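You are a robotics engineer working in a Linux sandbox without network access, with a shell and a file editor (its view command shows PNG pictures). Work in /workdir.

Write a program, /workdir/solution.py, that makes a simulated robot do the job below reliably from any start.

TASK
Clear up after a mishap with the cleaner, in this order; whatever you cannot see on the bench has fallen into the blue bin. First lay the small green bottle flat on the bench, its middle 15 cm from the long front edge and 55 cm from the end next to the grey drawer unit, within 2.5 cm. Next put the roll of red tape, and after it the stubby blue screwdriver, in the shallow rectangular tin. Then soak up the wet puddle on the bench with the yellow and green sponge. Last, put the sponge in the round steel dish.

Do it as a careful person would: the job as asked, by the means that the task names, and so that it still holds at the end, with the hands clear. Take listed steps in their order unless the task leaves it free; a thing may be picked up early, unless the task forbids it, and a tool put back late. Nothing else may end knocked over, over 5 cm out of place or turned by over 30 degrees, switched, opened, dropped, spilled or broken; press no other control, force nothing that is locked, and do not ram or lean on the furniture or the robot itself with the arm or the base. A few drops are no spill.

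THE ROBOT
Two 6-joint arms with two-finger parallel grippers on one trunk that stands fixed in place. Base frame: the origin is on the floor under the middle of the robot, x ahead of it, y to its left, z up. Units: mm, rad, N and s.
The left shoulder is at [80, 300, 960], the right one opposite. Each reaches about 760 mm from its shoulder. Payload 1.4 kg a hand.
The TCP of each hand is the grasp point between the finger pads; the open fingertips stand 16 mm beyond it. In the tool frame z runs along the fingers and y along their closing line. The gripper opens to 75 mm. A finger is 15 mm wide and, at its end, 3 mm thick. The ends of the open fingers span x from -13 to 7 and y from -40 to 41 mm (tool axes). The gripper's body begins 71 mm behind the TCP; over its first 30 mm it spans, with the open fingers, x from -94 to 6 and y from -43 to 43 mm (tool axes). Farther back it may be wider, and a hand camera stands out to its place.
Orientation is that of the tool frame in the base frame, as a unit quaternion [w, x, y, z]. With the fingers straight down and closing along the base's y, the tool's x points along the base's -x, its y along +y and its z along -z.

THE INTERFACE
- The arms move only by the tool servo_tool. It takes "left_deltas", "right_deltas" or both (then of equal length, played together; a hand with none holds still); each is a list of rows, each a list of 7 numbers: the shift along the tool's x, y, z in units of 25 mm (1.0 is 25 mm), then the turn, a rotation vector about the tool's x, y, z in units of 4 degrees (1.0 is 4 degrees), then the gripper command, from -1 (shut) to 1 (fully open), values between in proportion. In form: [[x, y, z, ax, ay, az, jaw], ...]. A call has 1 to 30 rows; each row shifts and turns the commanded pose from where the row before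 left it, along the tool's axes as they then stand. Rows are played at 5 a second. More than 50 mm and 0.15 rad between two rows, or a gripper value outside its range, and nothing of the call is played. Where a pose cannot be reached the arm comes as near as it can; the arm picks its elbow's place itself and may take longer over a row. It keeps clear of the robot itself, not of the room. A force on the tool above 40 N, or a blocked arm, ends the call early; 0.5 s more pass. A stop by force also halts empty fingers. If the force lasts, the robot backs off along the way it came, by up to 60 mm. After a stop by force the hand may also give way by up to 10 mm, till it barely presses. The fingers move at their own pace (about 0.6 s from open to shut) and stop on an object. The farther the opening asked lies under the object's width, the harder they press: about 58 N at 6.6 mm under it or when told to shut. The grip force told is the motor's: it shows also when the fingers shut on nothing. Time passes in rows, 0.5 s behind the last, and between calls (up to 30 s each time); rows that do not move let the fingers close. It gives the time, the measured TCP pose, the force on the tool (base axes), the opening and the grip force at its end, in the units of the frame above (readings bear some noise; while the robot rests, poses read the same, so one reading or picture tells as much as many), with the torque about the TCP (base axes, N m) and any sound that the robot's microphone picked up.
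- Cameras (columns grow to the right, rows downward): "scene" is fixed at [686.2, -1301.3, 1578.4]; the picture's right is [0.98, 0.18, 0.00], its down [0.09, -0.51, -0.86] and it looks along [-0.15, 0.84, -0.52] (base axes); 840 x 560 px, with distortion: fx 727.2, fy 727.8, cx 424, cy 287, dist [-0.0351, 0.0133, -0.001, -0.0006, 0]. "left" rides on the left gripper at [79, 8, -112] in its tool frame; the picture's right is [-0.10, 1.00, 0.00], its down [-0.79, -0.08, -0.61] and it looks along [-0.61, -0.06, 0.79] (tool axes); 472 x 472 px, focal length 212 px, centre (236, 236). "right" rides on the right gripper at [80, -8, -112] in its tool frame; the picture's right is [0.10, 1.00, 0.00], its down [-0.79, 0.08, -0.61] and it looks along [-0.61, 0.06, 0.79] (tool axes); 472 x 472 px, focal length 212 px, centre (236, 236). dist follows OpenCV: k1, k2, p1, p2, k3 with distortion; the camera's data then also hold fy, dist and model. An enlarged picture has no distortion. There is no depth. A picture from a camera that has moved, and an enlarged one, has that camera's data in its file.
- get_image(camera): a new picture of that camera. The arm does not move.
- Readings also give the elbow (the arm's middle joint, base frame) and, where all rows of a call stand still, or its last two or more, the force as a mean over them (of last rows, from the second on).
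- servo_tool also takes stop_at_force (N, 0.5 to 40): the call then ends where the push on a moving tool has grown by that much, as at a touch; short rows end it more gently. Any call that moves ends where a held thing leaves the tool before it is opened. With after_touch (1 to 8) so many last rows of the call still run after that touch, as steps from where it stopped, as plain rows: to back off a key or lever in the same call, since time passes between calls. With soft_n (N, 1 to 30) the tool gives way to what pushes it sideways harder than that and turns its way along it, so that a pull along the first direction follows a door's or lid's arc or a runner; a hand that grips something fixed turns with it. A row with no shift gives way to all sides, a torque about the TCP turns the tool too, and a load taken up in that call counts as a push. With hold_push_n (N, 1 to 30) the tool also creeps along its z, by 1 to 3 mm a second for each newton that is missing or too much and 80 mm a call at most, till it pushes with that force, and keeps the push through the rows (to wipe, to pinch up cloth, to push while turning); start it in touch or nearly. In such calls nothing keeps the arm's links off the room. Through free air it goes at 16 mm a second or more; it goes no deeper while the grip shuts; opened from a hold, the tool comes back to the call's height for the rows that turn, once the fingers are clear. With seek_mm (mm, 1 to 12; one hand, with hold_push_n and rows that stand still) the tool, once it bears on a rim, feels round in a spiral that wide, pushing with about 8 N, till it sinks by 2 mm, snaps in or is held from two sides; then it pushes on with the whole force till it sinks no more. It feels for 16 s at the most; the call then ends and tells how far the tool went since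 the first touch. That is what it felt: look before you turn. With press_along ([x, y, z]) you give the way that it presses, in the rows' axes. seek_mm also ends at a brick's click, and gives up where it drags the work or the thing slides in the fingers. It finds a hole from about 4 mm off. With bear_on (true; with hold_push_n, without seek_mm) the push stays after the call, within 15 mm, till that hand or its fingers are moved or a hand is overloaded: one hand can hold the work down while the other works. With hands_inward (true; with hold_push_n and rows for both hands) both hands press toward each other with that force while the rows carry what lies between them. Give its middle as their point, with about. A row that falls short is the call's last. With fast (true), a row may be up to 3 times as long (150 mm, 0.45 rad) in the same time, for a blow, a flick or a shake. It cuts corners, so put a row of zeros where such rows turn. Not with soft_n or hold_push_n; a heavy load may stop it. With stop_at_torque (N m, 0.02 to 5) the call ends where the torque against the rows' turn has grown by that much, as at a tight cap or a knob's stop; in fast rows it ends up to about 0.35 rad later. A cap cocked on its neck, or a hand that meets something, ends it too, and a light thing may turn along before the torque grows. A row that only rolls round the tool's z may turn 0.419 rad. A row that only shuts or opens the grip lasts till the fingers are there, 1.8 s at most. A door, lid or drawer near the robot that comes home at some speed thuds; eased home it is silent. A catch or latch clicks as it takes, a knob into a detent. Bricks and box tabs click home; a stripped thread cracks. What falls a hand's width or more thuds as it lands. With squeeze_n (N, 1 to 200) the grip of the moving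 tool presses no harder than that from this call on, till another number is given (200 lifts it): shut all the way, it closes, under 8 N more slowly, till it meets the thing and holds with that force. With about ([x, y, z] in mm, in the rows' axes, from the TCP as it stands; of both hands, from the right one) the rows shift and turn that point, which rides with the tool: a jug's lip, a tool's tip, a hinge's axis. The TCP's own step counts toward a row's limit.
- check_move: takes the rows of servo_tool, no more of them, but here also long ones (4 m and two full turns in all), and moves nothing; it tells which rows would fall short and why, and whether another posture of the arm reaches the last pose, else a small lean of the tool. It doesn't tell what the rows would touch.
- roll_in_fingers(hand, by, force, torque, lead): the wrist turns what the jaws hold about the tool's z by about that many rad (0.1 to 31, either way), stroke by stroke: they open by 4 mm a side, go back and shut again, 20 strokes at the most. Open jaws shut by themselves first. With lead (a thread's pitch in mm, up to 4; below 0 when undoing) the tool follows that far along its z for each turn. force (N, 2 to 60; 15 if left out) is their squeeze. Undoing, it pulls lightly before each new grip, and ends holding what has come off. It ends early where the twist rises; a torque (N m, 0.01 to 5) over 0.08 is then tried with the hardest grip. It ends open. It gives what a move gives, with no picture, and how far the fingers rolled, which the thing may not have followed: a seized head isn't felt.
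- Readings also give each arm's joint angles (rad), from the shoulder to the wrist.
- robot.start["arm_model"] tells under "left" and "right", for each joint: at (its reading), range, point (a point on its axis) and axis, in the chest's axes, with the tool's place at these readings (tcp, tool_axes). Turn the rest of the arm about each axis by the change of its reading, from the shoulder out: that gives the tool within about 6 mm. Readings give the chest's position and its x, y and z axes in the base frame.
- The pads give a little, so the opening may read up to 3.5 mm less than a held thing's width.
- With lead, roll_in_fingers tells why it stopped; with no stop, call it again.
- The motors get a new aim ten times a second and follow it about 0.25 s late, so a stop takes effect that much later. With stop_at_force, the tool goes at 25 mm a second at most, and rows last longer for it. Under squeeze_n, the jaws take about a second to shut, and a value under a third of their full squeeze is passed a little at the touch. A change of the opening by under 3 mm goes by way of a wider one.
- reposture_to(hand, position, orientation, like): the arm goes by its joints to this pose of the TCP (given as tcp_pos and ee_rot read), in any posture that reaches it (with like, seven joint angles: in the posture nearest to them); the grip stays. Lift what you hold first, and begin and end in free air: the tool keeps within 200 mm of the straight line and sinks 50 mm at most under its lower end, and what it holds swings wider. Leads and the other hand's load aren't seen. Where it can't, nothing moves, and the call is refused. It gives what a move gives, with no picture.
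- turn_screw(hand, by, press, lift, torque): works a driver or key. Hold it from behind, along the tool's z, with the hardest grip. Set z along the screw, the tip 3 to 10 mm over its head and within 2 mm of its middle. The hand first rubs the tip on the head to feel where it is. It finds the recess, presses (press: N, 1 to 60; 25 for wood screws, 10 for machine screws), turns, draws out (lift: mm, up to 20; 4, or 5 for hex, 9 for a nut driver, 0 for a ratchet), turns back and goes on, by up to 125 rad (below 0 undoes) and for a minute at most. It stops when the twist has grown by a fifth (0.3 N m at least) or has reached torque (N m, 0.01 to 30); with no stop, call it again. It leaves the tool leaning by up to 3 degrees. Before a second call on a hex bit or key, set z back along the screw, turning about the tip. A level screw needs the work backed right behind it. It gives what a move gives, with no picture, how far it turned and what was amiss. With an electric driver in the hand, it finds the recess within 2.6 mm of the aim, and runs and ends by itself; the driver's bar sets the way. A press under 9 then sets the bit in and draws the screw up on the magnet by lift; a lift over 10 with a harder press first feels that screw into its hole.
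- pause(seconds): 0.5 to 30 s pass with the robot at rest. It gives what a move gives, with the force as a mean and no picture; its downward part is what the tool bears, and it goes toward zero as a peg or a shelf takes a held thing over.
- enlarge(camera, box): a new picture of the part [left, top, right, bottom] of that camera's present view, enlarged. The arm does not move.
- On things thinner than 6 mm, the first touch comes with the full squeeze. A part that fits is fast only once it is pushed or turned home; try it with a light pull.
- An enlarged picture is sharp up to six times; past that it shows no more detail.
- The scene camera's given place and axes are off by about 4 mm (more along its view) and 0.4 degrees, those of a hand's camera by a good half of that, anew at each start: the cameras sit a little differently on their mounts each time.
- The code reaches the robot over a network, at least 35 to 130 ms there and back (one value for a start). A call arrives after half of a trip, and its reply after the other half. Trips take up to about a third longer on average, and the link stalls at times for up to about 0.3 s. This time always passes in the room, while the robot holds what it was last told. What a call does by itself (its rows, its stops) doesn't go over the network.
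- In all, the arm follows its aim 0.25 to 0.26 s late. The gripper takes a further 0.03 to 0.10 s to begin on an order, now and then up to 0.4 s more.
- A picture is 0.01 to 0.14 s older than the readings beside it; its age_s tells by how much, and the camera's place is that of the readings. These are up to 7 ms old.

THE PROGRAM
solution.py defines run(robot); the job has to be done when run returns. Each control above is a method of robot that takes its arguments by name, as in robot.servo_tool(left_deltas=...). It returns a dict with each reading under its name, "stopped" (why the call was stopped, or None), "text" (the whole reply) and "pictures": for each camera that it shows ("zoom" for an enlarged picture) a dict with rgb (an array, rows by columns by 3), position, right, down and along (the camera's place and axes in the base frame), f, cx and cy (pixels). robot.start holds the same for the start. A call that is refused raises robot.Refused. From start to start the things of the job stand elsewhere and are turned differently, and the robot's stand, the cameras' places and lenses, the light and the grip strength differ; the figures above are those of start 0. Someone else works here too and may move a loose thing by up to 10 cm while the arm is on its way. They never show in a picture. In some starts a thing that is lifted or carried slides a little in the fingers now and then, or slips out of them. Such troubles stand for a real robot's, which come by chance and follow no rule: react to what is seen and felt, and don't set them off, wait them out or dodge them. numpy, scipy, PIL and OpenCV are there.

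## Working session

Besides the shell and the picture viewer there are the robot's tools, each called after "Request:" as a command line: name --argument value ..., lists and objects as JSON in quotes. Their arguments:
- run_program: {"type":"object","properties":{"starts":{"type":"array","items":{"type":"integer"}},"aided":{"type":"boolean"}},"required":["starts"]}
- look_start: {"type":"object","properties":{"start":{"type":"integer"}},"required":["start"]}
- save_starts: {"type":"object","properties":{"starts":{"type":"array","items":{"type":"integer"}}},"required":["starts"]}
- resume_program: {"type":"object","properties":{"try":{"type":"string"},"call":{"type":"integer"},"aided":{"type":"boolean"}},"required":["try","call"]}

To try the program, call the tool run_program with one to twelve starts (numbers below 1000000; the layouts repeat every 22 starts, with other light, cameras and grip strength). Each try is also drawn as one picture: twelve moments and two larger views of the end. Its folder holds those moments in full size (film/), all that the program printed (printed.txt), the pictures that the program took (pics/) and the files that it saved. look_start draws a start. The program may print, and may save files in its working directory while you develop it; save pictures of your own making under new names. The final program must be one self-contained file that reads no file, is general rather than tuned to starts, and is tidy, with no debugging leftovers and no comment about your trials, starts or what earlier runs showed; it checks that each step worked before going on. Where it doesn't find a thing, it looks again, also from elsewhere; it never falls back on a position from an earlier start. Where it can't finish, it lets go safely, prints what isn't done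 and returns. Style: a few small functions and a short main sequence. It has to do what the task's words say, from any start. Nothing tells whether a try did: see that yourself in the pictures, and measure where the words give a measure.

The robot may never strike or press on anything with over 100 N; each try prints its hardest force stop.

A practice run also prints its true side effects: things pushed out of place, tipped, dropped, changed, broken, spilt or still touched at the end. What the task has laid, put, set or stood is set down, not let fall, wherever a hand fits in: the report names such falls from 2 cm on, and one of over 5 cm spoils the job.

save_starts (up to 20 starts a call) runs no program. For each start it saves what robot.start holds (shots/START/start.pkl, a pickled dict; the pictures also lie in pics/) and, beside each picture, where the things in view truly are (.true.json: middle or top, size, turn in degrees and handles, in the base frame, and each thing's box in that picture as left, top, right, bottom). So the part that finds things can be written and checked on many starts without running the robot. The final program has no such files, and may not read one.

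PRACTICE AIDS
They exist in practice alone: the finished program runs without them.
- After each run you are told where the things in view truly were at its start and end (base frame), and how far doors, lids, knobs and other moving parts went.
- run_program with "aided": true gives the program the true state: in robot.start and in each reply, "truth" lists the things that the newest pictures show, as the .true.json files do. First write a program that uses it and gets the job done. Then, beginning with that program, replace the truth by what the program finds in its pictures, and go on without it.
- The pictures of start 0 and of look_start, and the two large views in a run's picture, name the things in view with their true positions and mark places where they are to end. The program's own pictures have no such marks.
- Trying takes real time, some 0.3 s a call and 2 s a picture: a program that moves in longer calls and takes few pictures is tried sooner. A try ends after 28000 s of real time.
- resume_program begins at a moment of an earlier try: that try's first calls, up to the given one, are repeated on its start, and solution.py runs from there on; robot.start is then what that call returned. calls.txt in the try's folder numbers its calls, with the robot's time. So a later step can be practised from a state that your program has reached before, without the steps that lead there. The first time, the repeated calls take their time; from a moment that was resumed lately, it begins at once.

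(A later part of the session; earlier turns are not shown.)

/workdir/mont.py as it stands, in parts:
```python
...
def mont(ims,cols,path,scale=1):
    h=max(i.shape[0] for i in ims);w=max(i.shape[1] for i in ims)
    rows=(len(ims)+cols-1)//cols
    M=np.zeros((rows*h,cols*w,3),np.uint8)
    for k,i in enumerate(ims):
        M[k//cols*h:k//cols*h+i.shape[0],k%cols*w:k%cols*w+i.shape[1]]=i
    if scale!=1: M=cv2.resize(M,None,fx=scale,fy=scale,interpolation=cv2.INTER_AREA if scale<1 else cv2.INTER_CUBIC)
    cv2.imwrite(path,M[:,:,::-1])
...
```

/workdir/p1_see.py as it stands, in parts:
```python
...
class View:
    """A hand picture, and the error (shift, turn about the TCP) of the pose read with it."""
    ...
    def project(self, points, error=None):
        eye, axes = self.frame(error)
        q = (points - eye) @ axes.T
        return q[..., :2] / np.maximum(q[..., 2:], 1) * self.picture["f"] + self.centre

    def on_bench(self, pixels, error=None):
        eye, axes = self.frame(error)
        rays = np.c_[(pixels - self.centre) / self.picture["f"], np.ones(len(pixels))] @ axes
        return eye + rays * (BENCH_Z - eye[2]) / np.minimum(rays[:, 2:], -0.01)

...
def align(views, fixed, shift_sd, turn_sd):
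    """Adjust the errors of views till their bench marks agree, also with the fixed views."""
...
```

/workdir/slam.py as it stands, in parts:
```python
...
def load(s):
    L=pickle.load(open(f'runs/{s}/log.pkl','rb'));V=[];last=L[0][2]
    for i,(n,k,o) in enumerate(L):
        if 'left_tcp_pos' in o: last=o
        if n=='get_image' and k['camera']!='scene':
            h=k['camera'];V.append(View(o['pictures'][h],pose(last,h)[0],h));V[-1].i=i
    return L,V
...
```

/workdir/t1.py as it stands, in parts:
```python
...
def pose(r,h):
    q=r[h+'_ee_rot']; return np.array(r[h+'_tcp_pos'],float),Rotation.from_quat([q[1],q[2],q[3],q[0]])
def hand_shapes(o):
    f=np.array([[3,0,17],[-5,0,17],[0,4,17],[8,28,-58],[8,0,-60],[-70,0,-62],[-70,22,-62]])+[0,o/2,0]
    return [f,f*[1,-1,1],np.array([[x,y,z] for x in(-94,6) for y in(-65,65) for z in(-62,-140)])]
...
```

```bash
cd /workdir && ls && cat p1_see.py
```

```text
cache.py
explib.py
mont.py
p1_see.py
pics
runs
shots
slam.py
solution.py
start0
t1.py
tools.py
truepose.py
v
"""Clear the bench: lay the bottle down, tin the tape and the screwdriver, wipe the puddle.

The arms' readings are some degrees off, so every hand picture is first tied to the earlier
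ones by the speckle of the bench top. Things are then found by matching their outlines in
top-down views, and grips are chosen for reach and clearance. Units: mm and degrees.
"""
from dataclasses import dataclass

import cv2
import numpy as np
from scipy.optimize import least_squares
from scipy.spatial.distance import cdist
from scipy.spatial.transform import Rotation

BENCH_Z = 760.0
GOAL_FROM_FRONT, GOAL_FROM_END = 150.0, 550.0


# ---------------------------------------------------------------- the things

def ring(radius, z, n=24):
    a = np.linspace(0, 2 * np.pi, n, endpoint=False)
    return np.c_[radius * np.cos(a), radius * np.sin(a), np.full(n, z)]


def oblong(length, width, corner, z):
    arc = ring(corner, z) @ turn(7.5).T
    return arc + np.sign(arc) * [length / 2 - corner, width / 2 - corner, 0]


def rod(height, *sections):
    """Points of a round body that lies along x, from its (x, radius) sections."""
    return np.vstack([ring(r, x)[:, ::-1] + [0, 0, height] for x, r in sections])


def turn(yaw):
    return Rotation.from_euler("z", yaw, degrees=True).as_matrix()


@dataclass(eq=False)
class Thing:
    name: str
    parts: list           # (colour, corners of a convex part), painted in this order
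    level: float          # height above its support of the plane in which it is matched
    symmetry: int         # it looks the same after this turn; 0 if round
    pose: tuple = None    # (place of its foot, yaw) when last seen

    def placed(self, points, pose=None):
        foot, yaw = pose or self.pose
        return points @ turn(yaw).T + foot

    @property
    def corners(self):
        return np.vstack([points for _, points in self.parts])


BIN = Thing("blue bin", [("blue", np.r_[oblong(240, 200, 12, 85), oblong(240, 200, 12, 3)])], 85, 180)
TIN = Thing("tin", [("steel", np.r_[oblong(125, 92, 12, 32), oblong(123, 90, 12, 3)]),
                    ("rim", oblong(124, 91, 12, 32))], 32, 180)
DISH = Thing("dish", [("steel", np.r_[ring(74, 42), ring(60, 2)]), ("rim", ring(74, 42, 48))], 42, 0)
BOTTLE = Thing("bottle", [("green", rod(22, (-56, 22), (20, 22), (42, 12))),
                          ("white", rod(22, (44, 13), (60, 13)))], 22, 360)
TAPE = Thing("tape", [("red", np.r_[ring(31, 0), ring(31, 19)]), (None, ring(21, 19))], 19, 0)
DRIVER = Thing("screwdriver", [("edge", rod(16.5, (31, 4), (71, 4))),
                               ("cobalt", rod(16.5, (-24, 8), (-15, 16))),
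                               ("cobalt", rod(16.5, (20, 13.5), (31, 13.5))),
                               ("black", rod(16.5, (-14, 17), (2, 17.5), (19, 13.5)))], 16.5, 360)
SPONGE = Thing("sponge", [("foam", np.r_[oblong(90, 60, 6, 0), oblong(90, 60, 6, 32)])], 32, 180)


def inside(vessel, xy):
    outline = vessel.placed(vessel.corners)[:, :2].astype(np.float32)
    return cv2.pointPolygonTest(cv2.convexHull(outline), tuple(map(float, xy[:2])), False) > 0


def support_z(xy):
    """Height of the bench, or of the floor of the vessel that stands at xy."""
    for vessel, floor in ((BIN, 4), (TIN, 2), (DISH, 2)):
        if vessel.pose and inside(vessel, xy):
            return BENCH_Z + floor
    return BENCH_Z


# ---------------------------------------------------------------- pictures

def ramp(value, off, on):
    return np.clip((value - off) / (on - off), 0, 1)


def colour_maps(rgb, bench):
    """How well each pixel fits each named colour (0 to 1), judged against the bench's colour."""
    r, g, b = np.log((cv2.GaussianBlur(rgb, (0, 0), 0.7) + 3) / bench).transpose(2, 0, 1)
    light, rg, bg = (r + g + b) / 3, r - g, b - g
    plain = ramp(np.maximum(abs(rg), abs(bg)), 0.24, 0.15)
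    green = ramp(-rg, 0.17, 0.33) * ramp(-bg, 0.04, 0.16)
    yellow = ramp(-bg, 0.3, 0.5) * ramp(rg, 0.42, 0.3)
    edge = ramp(np.hypot(cv2.Sobel(light, -1, 1, 0), cv2.Sobel(light, -1, 0, 1)), 0.15, 0.6)
    return {"green": green, "foam": np.maximum(green, yellow), "edge": edge, "rim": edge,
            "red": ramp(rg, 0.45, 0.8) * ramp(bg, -0.4, -0.25),
            "blue": ramp(b - r, 0.12, 0.3) * ramp(bg, 0.03, 0.12),
            "cobalt": ramp(bg, 0.38, 0.5),
            "white": ramp(light, -0.6, -0.3) * ramp(bg, 0.0, 0.05) * plain,
            "black": ramp(light, -0.85, -1.1) * plain,
            "steel": ramp(light, -0.1, -0.45) * ramp(light, -2.0, -1.5) * plain,
            "bench": ramp(light, -0.7, -0.5) * plain, "light": light, "cool": b - r}


def grid(centre, half, step, z):
    """A square of points at height z; columns run along x, rows along y."""
    ticks = np.arange(-round(half / step), round(half / step) + 1) * step
    x, y = np.meshgrid(ticks + centre[0], ticks + centre[1])
    return np.dstack([x, y, np.full_like(x, z)])


class View:
    """A hand picture, and the error (shift, turn about the TCP) of the pose read with it."""

    def __init__(self, picture, tcp, in_the_way, error):
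        self.picture, self.tcp, self.error = picture, tcp, error
        self.axes = np.array([picture["right"], picture["down"], picture["along"]])
        self.centre = np.array([picture["cx"], picture["cy"]]) - 0.5
        rgb = picture["rgb"].astype(np.float32)
        self.free = np.ones(rgb.shape[:2], np.float32)
        for body in in_the_way:
            outline = self.project(body, np.zeros(6)).clip(-3000, 3000).astype(np.int32)
            cv2.fillConvexPoly(self.free, cv2.convexHull(outline), 0)
        self.free = cv2.erode(self.free, np.ones((9, 9)))
        pixels = rgb[self.free > 0]
        low, high = np.percentile(pixels.min(1), [80, 97])
        bench = np.median(pixels[(pixels.min(1) >= low) & (pixels.min(1) <= high)], 0)
        self.maps = colour_maps(rgb, bench)
        self.find_marks()

    def frame(self, error=None):
        error = self.error if error is None else error
        twist = cv2.Rodrigues(np.radians(error[3:]))[0]
        return self.tcp + error[:3] + twist @ (self.picture["position"] - self.tcp), self.axes @ twist.T

    def project(self, points, error=None):
        eye, axes = self.frame(error)
        q = (points - eye) @ axes.T
        return q[..., :2] / np.maximum(q[..., 2:], 1) * self.picture["f"] + self.centre

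    def on_bench(self, pixels, error=None):
        eye, axes = self.frame(error)
        rays = np.c_[(pixels - self.centre) / self.picture["f"], np.ones(len(pixels))] @ axes
        return eye + rays * (BENCH_Z - eye[2]) / np.minimum(rays[:, 2:], -0.01)

    def top_down(self, points, *colours):
        """Which of the points are in plain sight, and the named colour maps there."""
        pixels = self.project(points).astype(np.float32)
        images = [self.free] + [self.maps[c] for c in colours]
        return [cv2.remap(image, pixels, None, cv2.INTER_LINEAR) for image in images]

    def find_marks(self, step=1.5):
        """SIFT features of the bench's speckle, taken from a top-down view."""
        eye, _ = self.frame()
        half = min(2.2 * (eye[2] - BENCH_Z), 480)
        points = grid(eye, half, step, BENCH_Z)
        free, bench, light = self.top_down(points, "bench", "light")
        usable = (free * bench > 0.9) & (np.linalg.norm(points[..., :2] - eye[:2], axis=2) < half)
        usable = cv2.erode(usable.astype(np.uint8), np.ones((5, 5)))
        speckle = np.clip(128 + 900.0 * usable * (light - local_mean(light, usable, 10 / step)), 0, 255)
        sift = cv2.SIFT_create(1500, contrastThreshold=0.02)
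        keys = list({k.pt: k for k in sift.detect(speckle.astype(np.uint8), usable)}.values())
        for key in keys:
            key.angle = 0
        keys, self.descriptors = sift.compute(speckle.astype(np.uint8), keys)
        self.marks = self.project(np.array([(*k.pt, 0) for k in keys]).reshape(-1, 3) * step + points[0, 0])


def local_mean(image, weight, sigma):
    weight = weight.astype(np.float32)
    return cv2.GaussianBlur(image * weight, (0, 0), sigma) / (cv2.GaussianBlur(weight, (0, 0), sigma) + 1e-4)


def common_marks(a, b, most=50):
    """Pixels of the same bench marks in two views; None if they share too few."""
    if min(len(a.marks), len(b.marks)) < 12:
        return None
    at_a, at_b = a.on_bench(a.marks)[:, :2], b.on_bench(b.marks)[:, :2]
    near = (cdist(at_a, at_b) < 70).astype(np.uint8)
    rivals = cv2.BFMatcher().knnMatch(a.descriptors, b.descriptors, 2, mask=near)
    pairs = np.array([(m[0].queryIdx, m[0].trainIdx) for m in rivals
                      if len(m) == 2 and m[0].distance < 0.8 * m[1].distance])
    if len(pairs) < 12:
        return None
    _, fits = cv2.findHomography(at_a[pairs[:, 0]], at_b[pairs[:, 1]], cv2.RANSAC, 2.0)
    if fits is None or fits.sum() < 12:
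        return None
    pairs = np.random.default_rng(0).permutation(pairs[fits.ravel() > 0])[:most]
    return a.marks[pairs[:, 0]], b.marks[pairs[:, 1]]


def align(views, fixed, shift_sd, turn_sd):
    """Adjust the errors of views till their bench marks agree, also with the fixed views."""
    links = [(a, b, common_marks(a, b)) for i, b in enumerate(views) for a in fixed + views[:i]
             if np.linalg.norm(a.tcp - b.tcp) < 400]
    links = [link for link in links if link[2]]
    expected = np.array([view.error for view in views])

    def misfit(change):
        change = change.reshape(-1, 6)
        for view, error in zip(views, expected + change):
            view.error = error
        gaps = [(b.project(a.on_bench(in_a)) - in_b).ravel() for a, b, (in_a, in_b) in links]
        return np.concatenate([(change / np.repeat([shift_sd, turn_sd], 3)).ravel()]
                              + [gap / (1 + gap ** 2) ** 0.25 for gap in gaps])

    misfit(least_squares(misfit, np.zeros(expected.size), max_nfev=20).x)
    return links


# ---------------------------------------------------------------- finding things

def template(thing, pose, eye, step):
    """Weights for each colour: plus along the inside of the outline seen from eye, minus outside."""
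    middle = pose[0] + [0, 0, thing.level]
    outlines = []
    for colour, points in thing.parts:
        rays = thing.placed(points, pose) - eye
        flat = eye + rays * (middle[2] - eye[2]) / np.minimum(rays[:, 2:], -20) - middle
        outlines.append((colour, flat[:, :2].clip(-250, 250) / step))
    half = int(max(abs(outline).max() for _, outline in outlines) + 8 / step)
    masks = {colour: np.zeros((2 * half + 1,) * 2, np.uint8) for colour, _ in outlines if colour}
    for colour, outline in outlines:
        hull = cv2.convexHull(((outline + half) * 16).astype(np.int32))
        if colour == "rim":
            cv2.polylines(masks[colour], [hull], True, 1, max(1, round(2 / step)), shift=4)
        else:
            for name, mask in masks.items():
                cv2.fillConvexPoly(mask, hull, int(name == colour), shift=4)
    weights = []
    for mask in masks.values():
        inner = (mask > 0) & (cv2.distanceTransform(mask, cv2.DIST_L2, 3) <= 9 / step)
        outer = (mask == 0) & (cv2.distanceTransform(1 - mask, cv2.DIST_L2, 3) <= 6.5 / step)
        weights.append(inner / max(inner.sum(), 1) - outer / outer.sum())
    return np.dstack(weights).astype(np.float32) / (2 * len(weights))


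def best_match(view, thing, centre, radius, yaws, step):
    """Score (up to 1) and pose of the best match within radius of centre."""
    foot = np.array([centre[0], centre[1], BENCH_Z if thing in (BIN, TIN, DISH) else support_z(centre)])
    stencils = [template(thing, (foot, yaw), view.frame()[0], step) for yaw in yaws]
    margin, reach = max(len(s) for s in stencils) // 2, round(radius / step)
    points = grid(foot, (margin + reach) * step, step, foot[2] + thing.level)
    free, *maps = view.top_down(points, *dict.fromkeys(colour for colour, _ in thing.parts if colour))
    votes = np.dstack([free * (2 * m - 1) for m in maps])
    results = []
    for yaw, stencil in zip(yaws, stencils):
        cut = slice(margin - len(stencil) // 2, len(votes) - margin + len(stencil) // 2)
        _, score, _, at = cv2.minMaxLoc(cv2.matchTemplate(votes[cut, cut], stencil, cv2.TM_CCORR))
        results.append((score, (foot + np.append(np.array(at) - reach, 0) * step, yaw)))
    return max(results, key=lambda result: result[0])


def match(view, thing, centre, radius):
    """Coarse to fine search for a thing in one view."""
    spread = np.arange(-3, 4) if thing.symmetry else np.zeros(1)
    score, (foot, yaw) = best_match(view, thing, centre, radius, range(0, thing.symmetry or 1, 10), 3)
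    for radius, yaw_step, step in ((30, 5, 2), (6, 1.5, 1)):
        score, (foot, yaw) = best_match(view, thing, foot, radius, yaw + yaw_step * spread, step)
    return score, (foot, yaw)
```

```bash
cd /workdir && cat t1.py && cat explib.py && cat solution.py | tail -80 && cat mont.py tools.py
```

```text
import sys,pickle,time
from p1_see import *
import p1_see as S
from tools import mont
def pose(r,h):
    q=r[h+'_ee_rot']; return np.array(r[h+'_tcp_pos'],float),Rotation.from_quat([q[1],q[2],q[3],q[0]])
def hand_shapes(o):
    f=np.array([[3,0,17],[-5,0,17],[0,4,17],[8,28,-58],[8,0,-60],[-70,0,-62],[-70,22,-62]])+[0,o/2,0]
    return [f,f*[1,-1,1],np.array([[x,y,z] for x in(-94,6) for y in(-65,65) for z in(-62,-140)])]
NAMES={'steel bin':BIN,'cleaner tin':TIN,'screw dish':DISH,'cleaner bottle':BOTTLE,'insulating tape':TAPE,'stubby screwdriver':DRIVER,'sponge':SPONGE}
def truth(T):
    out={}
    for t in T:
        th=NAMES.get(t['name'])
        if not th: continue
        c=np.array(t['centre'],float);yaw=t.get('yaw',0)
        if th is SPONGE:
            k=np.array(t['corners'])[:,:2];e=max([k[1]-k[0],k[2]-k[1]],key=np.linalg.norm);yaw=np.degrees(np.arctan2(e[1],e[0]))
        if th is BOTTLE: yaw-=90
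        if th is DRIVER: c=c-turn(yaw)[:,0]*24
        out[th]=(c,yaw)
    return out
if __name__=='__main__':
  for s in sys.argv[1:]:
    L=pickle.load(open(f'runs/{s}/log.pkl','rb'));V={};last=L[0][2];TT=truth(L[0][2]['truth']);t0=time.time()
    raw={}
    for i,(n,k,o) in enumerate(L):
        if 'left_tcp_pos' in o: last=o
        if n=='get_image':
            h=k['camera'];p,R=pose(last,h);raw[i]=(h,o['pictures'][h],p,[R.apply(b)+p for b in hand_shapes(last[h+'_opening'])])
    sv=[2,4,16,21,25,31,33]
    for i in sv: V[i]=View(*raw[i][1:],np.zeros(6))
    align([V[i] for i in sv],[],5,3)
    for i in raw:
        if i in sv: continue
        prev=V[max(j for j in V if j<i and raw[j][0]==raw[i][0])];d=np.linalg.norm(prev.tcp-raw[i][2])
        V[i]=View(*raw[i][1:],prev.error.copy());near=sorted([V[j] for j in V if j!=i],key=lambda v:np.linalg.norm(v.tcp-V[i].tcp))[:4]
        align([V[i]],near,1+.025*d,.25+.008*d)
    print(s,'t',round(time.time()-t0,1))
    BIN.pose=None
    for th,idx in [(BIN,[2,4,6,8,12,25]),(TAPE,[4,6,8,10,12,14]),(BOTTLE,[4,6,8,10,12,14]),(DRIVER,[4,6,8,10,12,14]),(TIN,[2,21,23]),(SPONGE,[16,25,27,29]),(DISH,[25,31,33])]:
        out=[];t0=time.time()
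        for i in idx:
            v=V[i];c=v.on_bench(np.array([[236,150.]]))[0]
            sc,(f,yaw)=match(v,th,c,300)
            if th is BIN and i==4: BIN.pose=(f,yaw)
            sy=th.symmetry or 1;dy=(yaw-TT[th][1]+sy/2)%sy-sy/2
            out.append('%d:%.2f(%.0f,%.0f,%.0f)'%(i,sc,*(f-TT[th][0])[:2],dy))
        print(' ',th.name[:6],' '.join(out),'t%.1f'%((time.time()-t0)/len(idx)))
import numpy as np, pickle, time
from scipy.spatial.transform import Rotation as Rot
class Rec:
    def __init__(s,robot):
        s.r=robot; s.log=[('start',{},robot.start)]; s.last=robot.start; s.start=robot.start
    def __getattr__(s,n):
        def f(**k):
            o=getattr(s.r,n)(**k); s.log.append((n,k,o))
            if 'left_tcp_pos' in o: s.last=o
            return o
        return f
    def save(s):
        pickle.dump(s.log,open('log.pkl','wb'))
def pose(r,h):
    q=r[h+'_ee_rot']; return np.array(r[h+'_tcp_pos'],float),Rot.from_quat([q[1],q[2],q[3],q[0]])
DOWN=Rot.from_matrix(np.diag([-1.,1,-1]))
def ori(yaw,tilt=0,az=0):
    az=np.radians(az)
    return Rot.from_rotvec(np.radians(tilt)*np.array([np.sin(az),-np.cos(az),0]))*Rot.from_euler('z',yaw,degrees=True)*DOWN
def rows(p0,R0,p1,R1,jaw,step=30,ang=0.12):
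    rv=(R0.inv()*R1).as_rotvec()
    n=int(max(1,np.ceil(np.linalg.norm(p1-p0)/step),np.ceil(np.linalg.norm(rv)/ang)))
    out=[];R=R0
    for i in range(n):
        out.append([*(R.inv().apply((p1-p0)/n)/25),*(np.degrees(rv/n)/4),jaw]); R=R*Rot.from_rotvec(rv/n)
    return [[float(x) for x in r] for r in out]
import numpy as np, pickle, time
from scipy.spatial.transform import Rotation as Rot
class Rec:
    def __init__(s,robot):
        s.r=robot; s.log=[('start',{},robot.start)]; s.last=robot.start; s.start=robot.start
    def __getattr__(s,n):
        def f(**k):
            o=getattr(s.r,n)(**k); s.log.append((n,k,o))
            if 'left_tcp_pos' in o: s.last=o
            return o
        return f
    def save(s):
        pickle.dump(s.log,open('log.pkl','wb'))
def pose(r,h):
    q=r[h+'_ee_rot']; return np.array(r[h+'_tcp_pos'],float),Rot.from_quat([q[1],q[2],q[3],q[0]])
DOWN=Rot.from_matrix(np.diag([-1.,1,-1]))
def ori(yaw,tilt=0,az=0):
    az=np.radians(az)
    return Rot.from_rotvec(np.radians(tilt)*np.array([np.sin(az),-np.cos(az),0]))*Rot.from_euler('z',yaw,degrees=True)*DOWN
def rows(p0,R0,p1,R1,jaw,step=30,ang=0.12):
    rv=(R0.inv()*R1).as_rotvec()
    n=int(max(1,np.ceil(np.linalg.norm(p1-p0)/step),np.ceil(np.linalg.norm(rv)/ang)))
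    out=[];R=R0
    for i in range(n):
        out.append([*(R.inv().apply((p1-p0)/n)/25),*(np.degrees(rv/n)/4),jaw]); R=R*Rot.from_rotvec(rv/n)
    return [[float(x) for x in r] for r in out]
def run(robot):
    r=Rec(robot)
    T={t['name']:t for t in robot.start['truth']}
    B=np.array(T['steel bin']['centre']);B[2]=0
    cmd={h:pose(r.last,h) for h in ('left','right')}
    def go(h,p,yaw,extra=0,jaw=1,pic=True):
        p=np.array(p,float)
        sh=np.array([60,300 if h=='left' else -300])
        d=p[:2]-sh; az=np.degrees(np.arctan2(d[1],d[0]))
        for tilt in range(0,70,2):
            R=ori(yaw+az,tilt,az); w=p+R.apply([-44,0,-240])
            rr=np.linalg.norm(w[:2]-sh)-20; hh=w[2]-960; D=np.hypot(rr,hh)
            if D<500:
                fore=np.arctan2(hh,rr)-np.arccos((252**2+D*D-264**2)/(2*252*D))
                if np.radians(90-tilt)+fore<1.48: break
        R=ori(yaw+az,tilt+extra,az)
        rw=rows(*cmd[h],p,R,jaw)
        o=r.servo_tool(**{h+'_deltas':rw}); cmd[h]=(p,R)
        pm,Rm=pose(o,h)
        if pic: r.get_image(camera=h)
    go('right',B+[-100,-120,940],0)
    go('right',B+[-40,0,940],0)
    go('right',B+[-10,0,940],-85)
    go('right',B+[-10,0,880],-85)
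    go('right',B+[-10,0,940],0,10)
    go('right',B+[-10,0,940],70)
    go('right',B+[-10,0,880],70)
    go('right',B+[-30,210,930],0)
    go('right',B+[-30,230,860],-50)
    go('right',B+[-30,0,940],0,pic=False)
    go('right',B+[-30,-280,920],0)
    go('right',B+[-30,-300,860],0)
    go('left',B+[-40,320,930],0)
    go('left',B+[20,260,880],0)
    go('left',B+[-60,300,860],0)
    go('left',B+[-60,480,930],0)
    go('left',B+[-60,660,880],0)
    go('left',B+[-90,720,820],0)
    r.save()
import pickle,cv2,numpy as np,sys
def mont(ims,cols,path,scale=1):
    h=max(i.shape[0] for i in ims);w=max(i.shape[1] for i in ims)
    rows=(len(ims)+cols-1)//cols
    M=np.zeros((rows*h,cols*w,3),np.uint8)
    for k,i in enumerate(ims):
        M[k//cols*h:k//cols*h+i.shape[0],k%cols*w:k%cols*w+i.shape[1]]=i
    if scale!=1: M=cv2.resize(M,None,fx=scale,fy=scale,interpolation=cv2.INTER_AREA if scale<1 else cv2.INTER_CUBIC)
    cv2.imwrite(path,M[:,:,::-1])
if __name__=='__main__':
  for g in range(0,22,4):
    ims=[]
    for s in range(g,min(g+4,22)):
        d=pickle.load(open(f'shots/{s}/start.pkl','rb'))
        im=d['pictures']['scene']['rgb'].copy()
        cv2.putText(im,str(s),(10,30),0,1,(255,255,0),2)
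        ims.append(im)
    mont(ims,2,f'v/scene{g}.png')
import pickle,cv2,numpy as np
from mont import mont
from scipy.spatial.transform import Rotation as Rot
def camR(c): return np.array([c['right'],c['down'],c['along']],float)
def proj(c,P):
    q=(np.asarray(P,float)-c['position'])@camR(c).T
    z=np.maximum(q[...,2:],1e-3)
    xy=q[...,:2]/z
    if 'dist' in c:
        k1,k2,p1,p2,k3=c['dist'];x,y=xy[...,0],xy[...,1];r=x*x+y*y;g=1+k1*r+k2*r*r
        xy=np.stack([x*g+2*p1*x*y+p2*(r+2*x*x),y*g+p1*(r+2*y*y)+2*p2*x*y],-1)
    return xy*[c['f'],c.get('fy',c['f'])]+[c['cx'],c['cy']]
def rect(cx,cy,z,a,b,yaw,r=0,n=60):
    pts=[]
    for k,(sx,sy) in enumerate([(1,1),(-1,1),(-1,-1),(1,-1)]):
        for t in np.linspace(0,np.pi/2,5)+k*np.pi/2:
            pts.append([sx*(a/2-r)+r*np.cos(t),sy*(b/2-r)+r*np.sin(t)])
    pts=np.array(pts+pts[:1]); s=np.r_[0,np.cumsum(np.linalg.norm(np.diff(pts,axis=0),axis=1))]
    u=np.linspace(0,s[-1],n); p=np.c_[np.interp(u,s,pts[:,0]),np.interp(u,s,pts[:,1])]
    c,s=np.cos(np.radians(yaw)),np.sin(np.radians(yaw))
    return np.c_[p@np.array([[c,s],[-s,c]])+[cx,cy],np.full(n,z)]
def circ(cx,cy,z,r,n=40):
    t=np.linspace(0,2*np.pi,n);return np.c_[cx+r*np.cos(t),cy+r*np.sin(t),np.full(n,z)]
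def draw(im,c,P,col=(255,255,0),s=1):
    q=(np.asarray(P,float)-c['position'])@camR(c).T
    u=proj(c,P)*s
    for a,b,za,zb in zip(u[:-1],u[1:],q[:-1,2],q[1:,2]):
        if za>10 and zb>10 and np.abs(np.r_[a,b]).max()<5000: cv2.line(im,tuple(((a-.5)*16).astype(int)),tuple(((b-.5)*16).astype(int)),col,1,cv2.LINE_AA,4)
def model(T):
    out=[]
    for t in T:
        n=t['name']; c=t.get('centre')
        if n=='steel bin':
            out.append(rect(c[0],c[1],845,240,200,t['yaw'],12,120))
            x,y=c[0]-140,c[1]+760
            out.append(np.linspace([x,y-1400,760],[x,y,760],50)); out.append(np.linspace([x,y,760],[x+600,y,760],30))
        if n=='cleaner tin': out.append(rect(c[0],c[1],792,125,92,t['yaw'],12))
        if n=='screw dish': out.append(circ(c[0],c[1],802,74))
        if n=='insulating tape': out.append(circ(c[0],c[1],t['foot_top_z'][1],31))
        if n=='sponge':
            k=np.array(t['corners']);k[:,2]=792;out.append(np.r_[k,k[:1]])
    return out
```

View /workdir/start0/pics/000_scene.png

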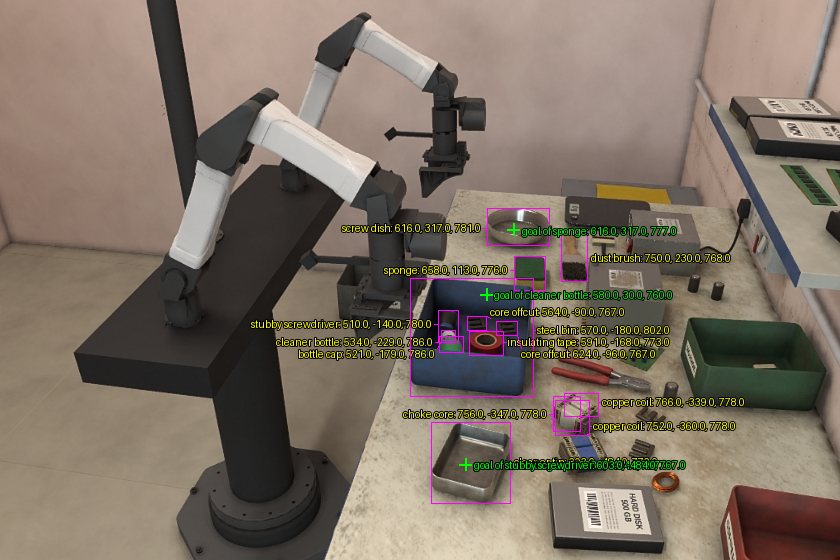

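```bash
cd /workdir && export OMP_NUM_THREADS=1 OPENBLAS_NUM_THREADS=1 && ls runs && python3 - <<'E'
import pickle
from mont import mont
L=pickle.load(open('runs/004_start1/log.pkl','rb'))
ims=[o['pictures'][k['camera']]['rgb'] for n,k,o in L if n=='get_image']
mont(ims[:12],4,'v/m1.png',0.9)
for t in L[0][2]['truth']: print(t)
E
```

```text
003_start0
004_start1
004_start16
004_start4
004_start6
004_start7
004_start9
{'name': 'cleaner bottle', 'centre': [484.0, -229.0, 786.0], 'size': [44.0, 44.0, 113.0], 'yaw': -166.0, 'tilt': 90, 'foot_top_z': [757.0, 815.0]}
{'name': 'insulating tape', 'centre': [541.0, -168.0, 773.0], 'size': [62.0, 62.0, 19.0], 'yaw': -90.0, 'tilt': 0, 'foot_top_z': [764.0, 783.0]}
{'name': 'cleaner tin', 'centre': [510.0, -471.0, 776.0], 'size': [125.0, 92.0, 32.0], 'yaw': 146.0, 'tilt': 0, 'foot_top_z': [760.0, 792.0]}
{'name': 'stubby screwdriver', 'centre': [460.0, -140.0, 780.0], 'size': [95.0, 36.0, 33.0], 'yaw': -90.0, 'tilt': 0, 'foot_top_z': [764.0, 797.0], 'handles': [[460.0, -114.0, 780.0]]}
{'name': 'sponge', 'centre': [619.0, 39.0, 776.0], 'corners': [[665.0, 66.0, 763.0], [576.0, 71.0, 789.0], [573.0, 12.0, 763.0], [662.0, 7.0, 763.0]], 'top_z': 792.0}
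{'name': 'screw dish', 'centre': [478.0, 295.0, 781.0], 'size': [150.0, 146.0, 42.0], 'yaw': 92.0, 'tilt': 0, 'foot_top_z': [760.0, 802.0]}
{'name': 'bottle cap', 'centre': [471.0, -179.0, 786.0], 'size': [26.0, 26.0, 16.0], 'yaw': -166.0, 'tilt': 90, 'foot_top_z': [769.0, 803.0]}
{'name': 'steel bin', 'centre': [520.0, -180.0, 802.0], 'size': [240.0, 200.0, 85.0], 'yaw': -90.0, 'tilt': 0, 'foot_top_z': [760.0, 845.0]}
{'name': 'core offcut', 'centre': [575.0, -261.0, 767.0], 'size': [40.0, 32.0, 6.0], 'yaw': 8.0, 'tilt': 0, 'foot_top_z': [764.0, 770.0]}
{'name': 'core offcut', 'centre': [514.0, -90.0, 767.0], 'size': [40.0, 32.0, 6.0], 'yaw': 109.0, 'tilt': 0, 'foot_top_z': [764.0, 770.0]}
{'name': 'choke core', 'centre': [706.0, -347.0, 778.0], 'size': [39.0, 22.0, 51.0], 'yaw': -125.0, 'tilt': 90, 'foot_top_z': [767.0, 789.0]}
{'name': 'copper coil', 'centre': [702.0, -360.0, 778.0], 'size': [24.0, 36.0, 51.0], 'yaw': -125.0, 'tilt': 90, 'foot_top_z': [760.0, 796.0]}
{'name': 'dust brush', 'centre': [700.0, 230.0, 768.0], 'size': [220.0, 51.0, 17.0], 'yaw': -86.0, 'tilt': 0, 'foot_top_z': [760.0, 777.0], 'handles': [[695.0, 294.0, 768.0]]}
{'name': 'copper coil', 'centre': [716.0, -339.0, 778.0], 'size': [24.0, 36.0, 51.0], 'yaw': -125.0, 'tilt': 90, 'foot_top_z': [760.0, 796.0]}
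{'name': 'steel yoke', 'centre': [731.0, -365.0, 778.0], 'size': [39.0, 22.0, 11.0], 'yaw': -125.0, 'tilt': 90, 'foot_top_z': [767.0, 789.0]}
{'name': 'copper coil', 'centre': [715.0, -429.0, 778.0], 'size': [24.0, 36.0, 51.0], 'yaw': -70.0, 'tilt': 90, 'foot_top_z': [760.0, 796.0]}
```

View /workdir/v/m1.png

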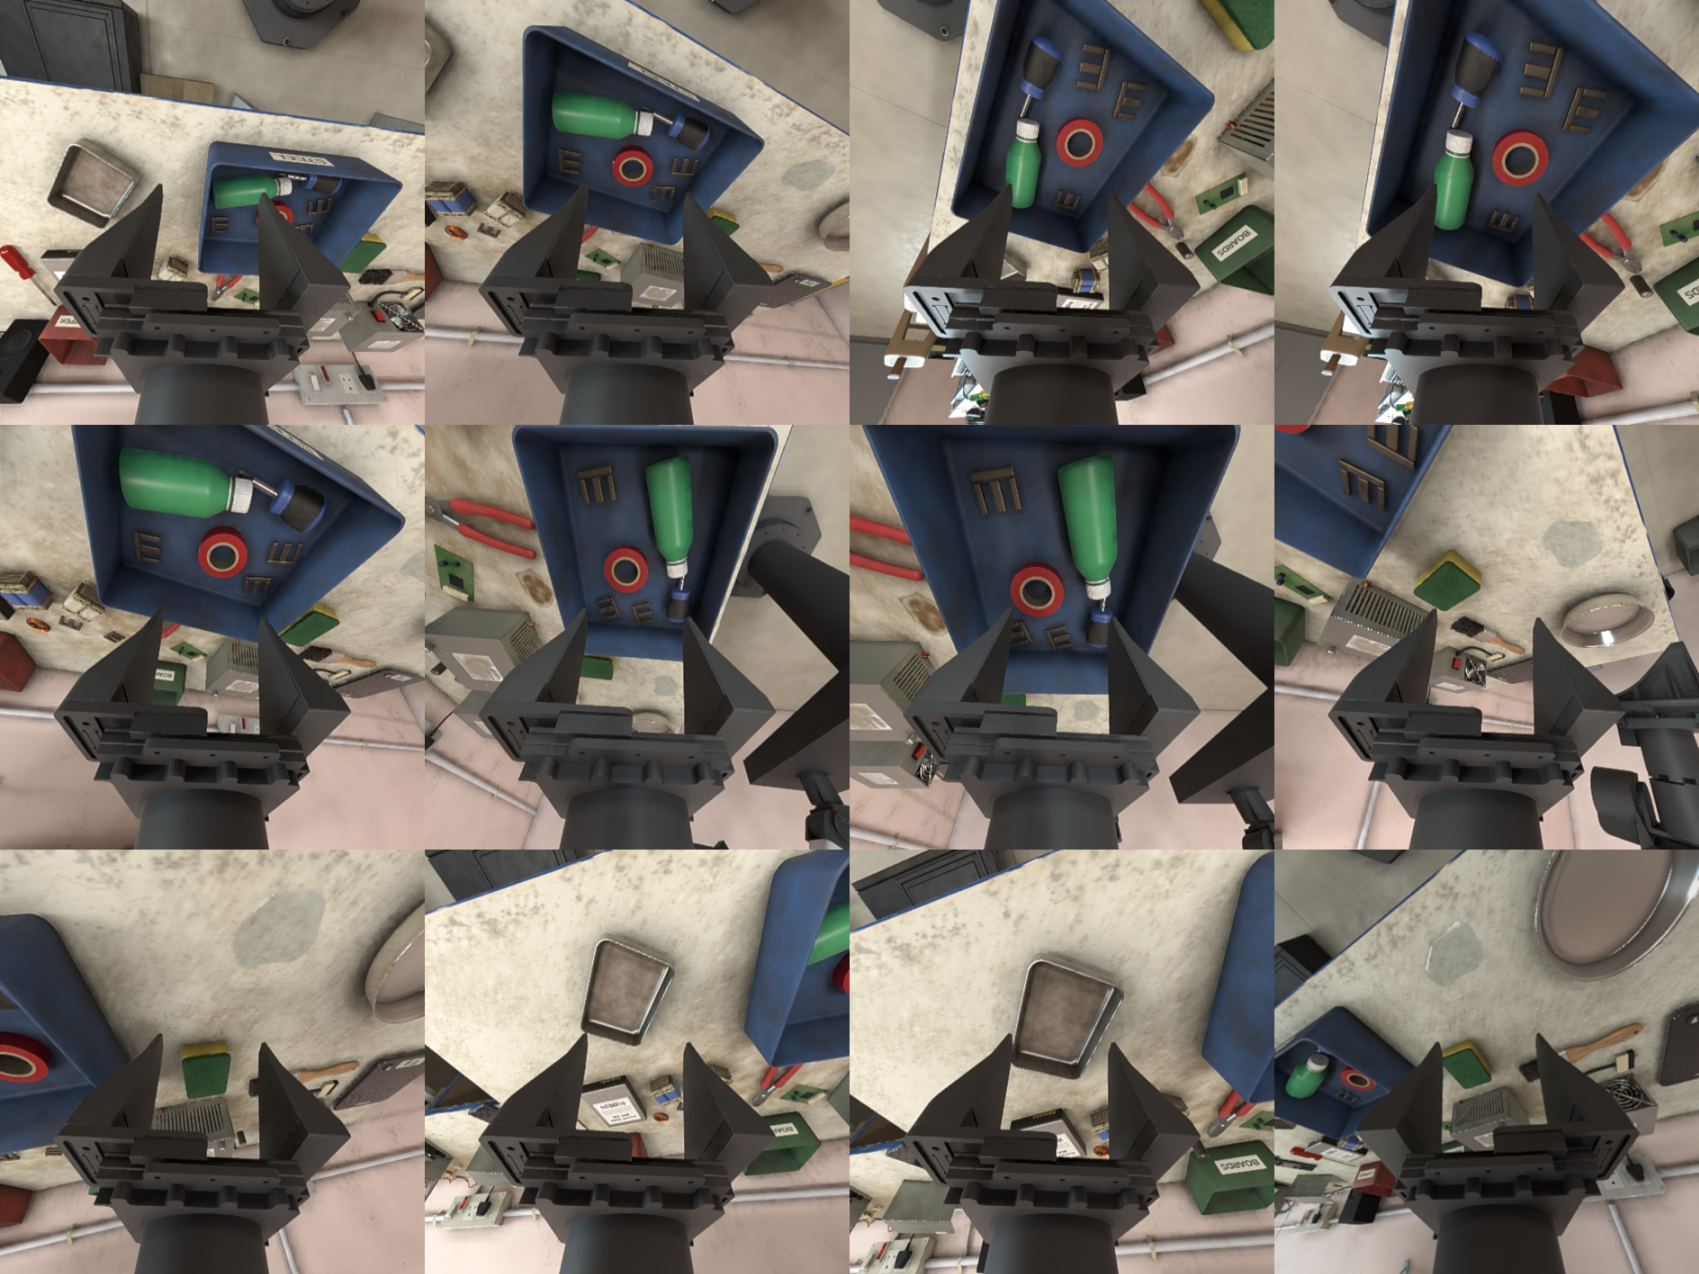

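```bash
cd /workdir && export OMP_NUM_THREADS=1 OPENBLAS_NUM_THREADS=1 && cat > t2.py <<'E'
import sys,pickle,time
from t1 import *
np.set_printoptions(precision=1,suppress=True,linewidth=150)
ims=[]
for s,bad in [('004_start1',8),('004_start16',8),('004_start6',14),('004_start7',14)]:
    L=pickle.load(open(f'runs/{s}/log.pkl','rb'));V={};last=L[0][2]
    raw={}
    for i,(n,k,o) in enumerate(L):
        if 'left_tcp_pos' in o: last=o
        if n=='get_image':
            h=k['camera'];p,R=pose(last,h);raw[i]=(h,o['pictures'][h],p,[R.apply(b)+p for b in hand_shapes(last[h+'_opening'])])
    sv=[2,4,16,21,25,31,33]
    for i in sv: V[i]=View(*raw[i][1:],np.zeros(6))
    align([V[i] for i in sv],[],5,3)
    for i in raw:
        if i in sv or i>14: continue
        prev=V[max(j for j in V if j<i and raw[j][0]==raw[i][0])];d=np.linalg.norm(prev.tcp-raw[i][2])
        V[i]=View(*raw[i][1:],prev.error.copy());near=sorted([V[j] for j in V if j!=i],key=lambda v:np.linalg.norm(v.tcp-V[i].tcp))[:4]
        links=align([V[i]],near,1+.025*d,.25+.008*d)
        print(s,i,V[i].error,[len(l[2][0]) for l in links],[round(float(np.median(np.linalg.norm(b.project(a.on_bench(ia))-ib,axis=1))),1) for a,b,(ia,ib) in links])
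        if i==bad:
            im=V[i].picture['rgb'].copy()
            for a,b,(ia,ib) in links:
                for p,q in zip(ib,b.project(a.on_bench(ia))):
                    cv2.circle(im,tuple(p.astype(int)),2,(255,0,0),-1);cv2.line(im,tuple(p.astype(int)),tuple(q.astype(int)),(255,255,0),1)
            ims.append(im)
mont(ims,4,'v/m2.png',1)
E
python3 t2.py; python3 - <<'E'
import pickle
for s in range(22):
    d=pickle.load(open(f'/workdir/shots/{s}/start.pkl','rb')); print(s,d['chest position'],end='; ')
E
```

```text
004_start1 6 [-1.1 -1.1 -4.5 -0.2  5.   1.6] [50, 18, 25] [0.3, 0.4, 0.4]
004_start1 8 [-6.2 -0.9 19.4 -0.8  7.2  1.8] [50, 13, 16] [0.8, 0.9, 0.6]
004_start1 10 [ 0.3 -6.  -6.6 -1.2  4.8  1.3] [28, 50, 50] [0.6, 0.3, 0.4]
004_start1 12 [ 1.2 -7.5 -4.3 -1.1  4.6  1.3] [50, 50, 50, 50] [0.4, 0.4, 0.3, 0.7]
004_start1 14 [ 0.5 -8.5 -2.7 -0.8  4.6  1.5] [37, 48, 50] [0.8, 0.4, 0.3]
004_start16 6 [ 1.7  1.9 -3.  -1.1  0.3  0.5] [26, 25] [0.5, 0.4]
004_start16 8 [-3.6  2.9 18.8 -2.   2.7  1. ] [50, 16] [0.8, 0.6]
004_start16 10 [ 1.3 -1.4 -2.  -1.3  0.9 -0.3] [18, 50, 17] [0.5, 0.5, 0.6]
004_start16 12 [ 3.5 -4.3  0.4 -1.2  0.5 -0.1] [50, 35, 50, 40] [0.6, 0.5, 0.4, 0.8]
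004_start16 14 [ 3.1 -5.5  1.  -1.   0.6  0.6] [31, 43, 43] [0.7, 0.6, 0.4]
004_start6 6 [ 0.6  8.9  2.2  0.6 -1.6  1.4] [50, 40, 12, 29] [0.3, 0.3, 0.9, 0.3]
004_start6 8 [ 0.8  8.9  2.4  0.7 -1.5  1.3] [50, 16, 14] [0.4, 0.4, 0.4]
004_start6 10 [-1.4 -0.3  0.   0.  -1.2  1.1] [23, 50, 12, 50] [0.4, 0.3, 0.6, 0.2]
004_start6 12 [ 2.6 -2.7  2.1  0.4 -1.5  0.5] [50, 50, 50, 50] [0.3, 0.4, 0.3, 0.5]
004_start6 14 [ 5.6 -4.2 19.7  0.4  1.6  0.4] [40, 40, 18, 50] [0.9, 0.9, 6.4, 1.4]
004_start7 6 [-3.1  0.6 -2.6 -0.1  0.5  2. ] [50, 27, 41] [0.2, 0.3, 0.2]
004_start7 8 [-2.5 -0.4 -1.7  0.1  0.4  1.9] [50, 22] [0.4, 0.7]
004_start7 10 [-0.7 -2.4 -3.  -1.3  0.3  1.4] [26, 50, 13, 40] [0.5, 0.3, 0.3, 0.4]
004_start7 12 [ 1.2 -0.1 -2.  -0.8  0.   1.6] [50, 50, 50, 50] [0.3, 0.3, 0.3, 0.4]
004_start7 14 [ 3.  -4.3 18.3  0.   3.7  1.5] [50, 50, 50] [1.0, 0.9, 1.2]
0 [-0.1, 0.0, 960.0]; 1 [-0.1, 0.0, 960.0]; 2 [-0.1, 0.2, 960.1]; 3 [0.1, -0.0, 960.0]; 4 [-0.0, -0.0, 960.1]; 5 [0.0, -0.1, 960.1]; 6 [-0.0, 0.0, 960.1]; 7 [-0.1, -0.1, 960.2]; 8 [0.1, -0.0, 960.0]; 9 [0.1, -0.1, 959.9]; 10 [-0.2, 0.1, 960.0]; 11 [-0.1, -0.2, 959.9]; 12 [0.1, -0.0, 960.0]; 13 [-0.0, 0.0, 959.9]; 14 [0.1, -0.0, 959.9]; 15 [0.1, -0.0, 960.1]; 16 [-0.0, -0.2, 960.0]; 17 [0.1, 0.2, 960.0]; 18 [-0.1, 0.1, 960.0]; 19 [-0.2, 0.1, 960.0]; 20 [-0.0, -0.2, 960.1]; 21 [-0.1, -0.1, 960.1]; 
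```

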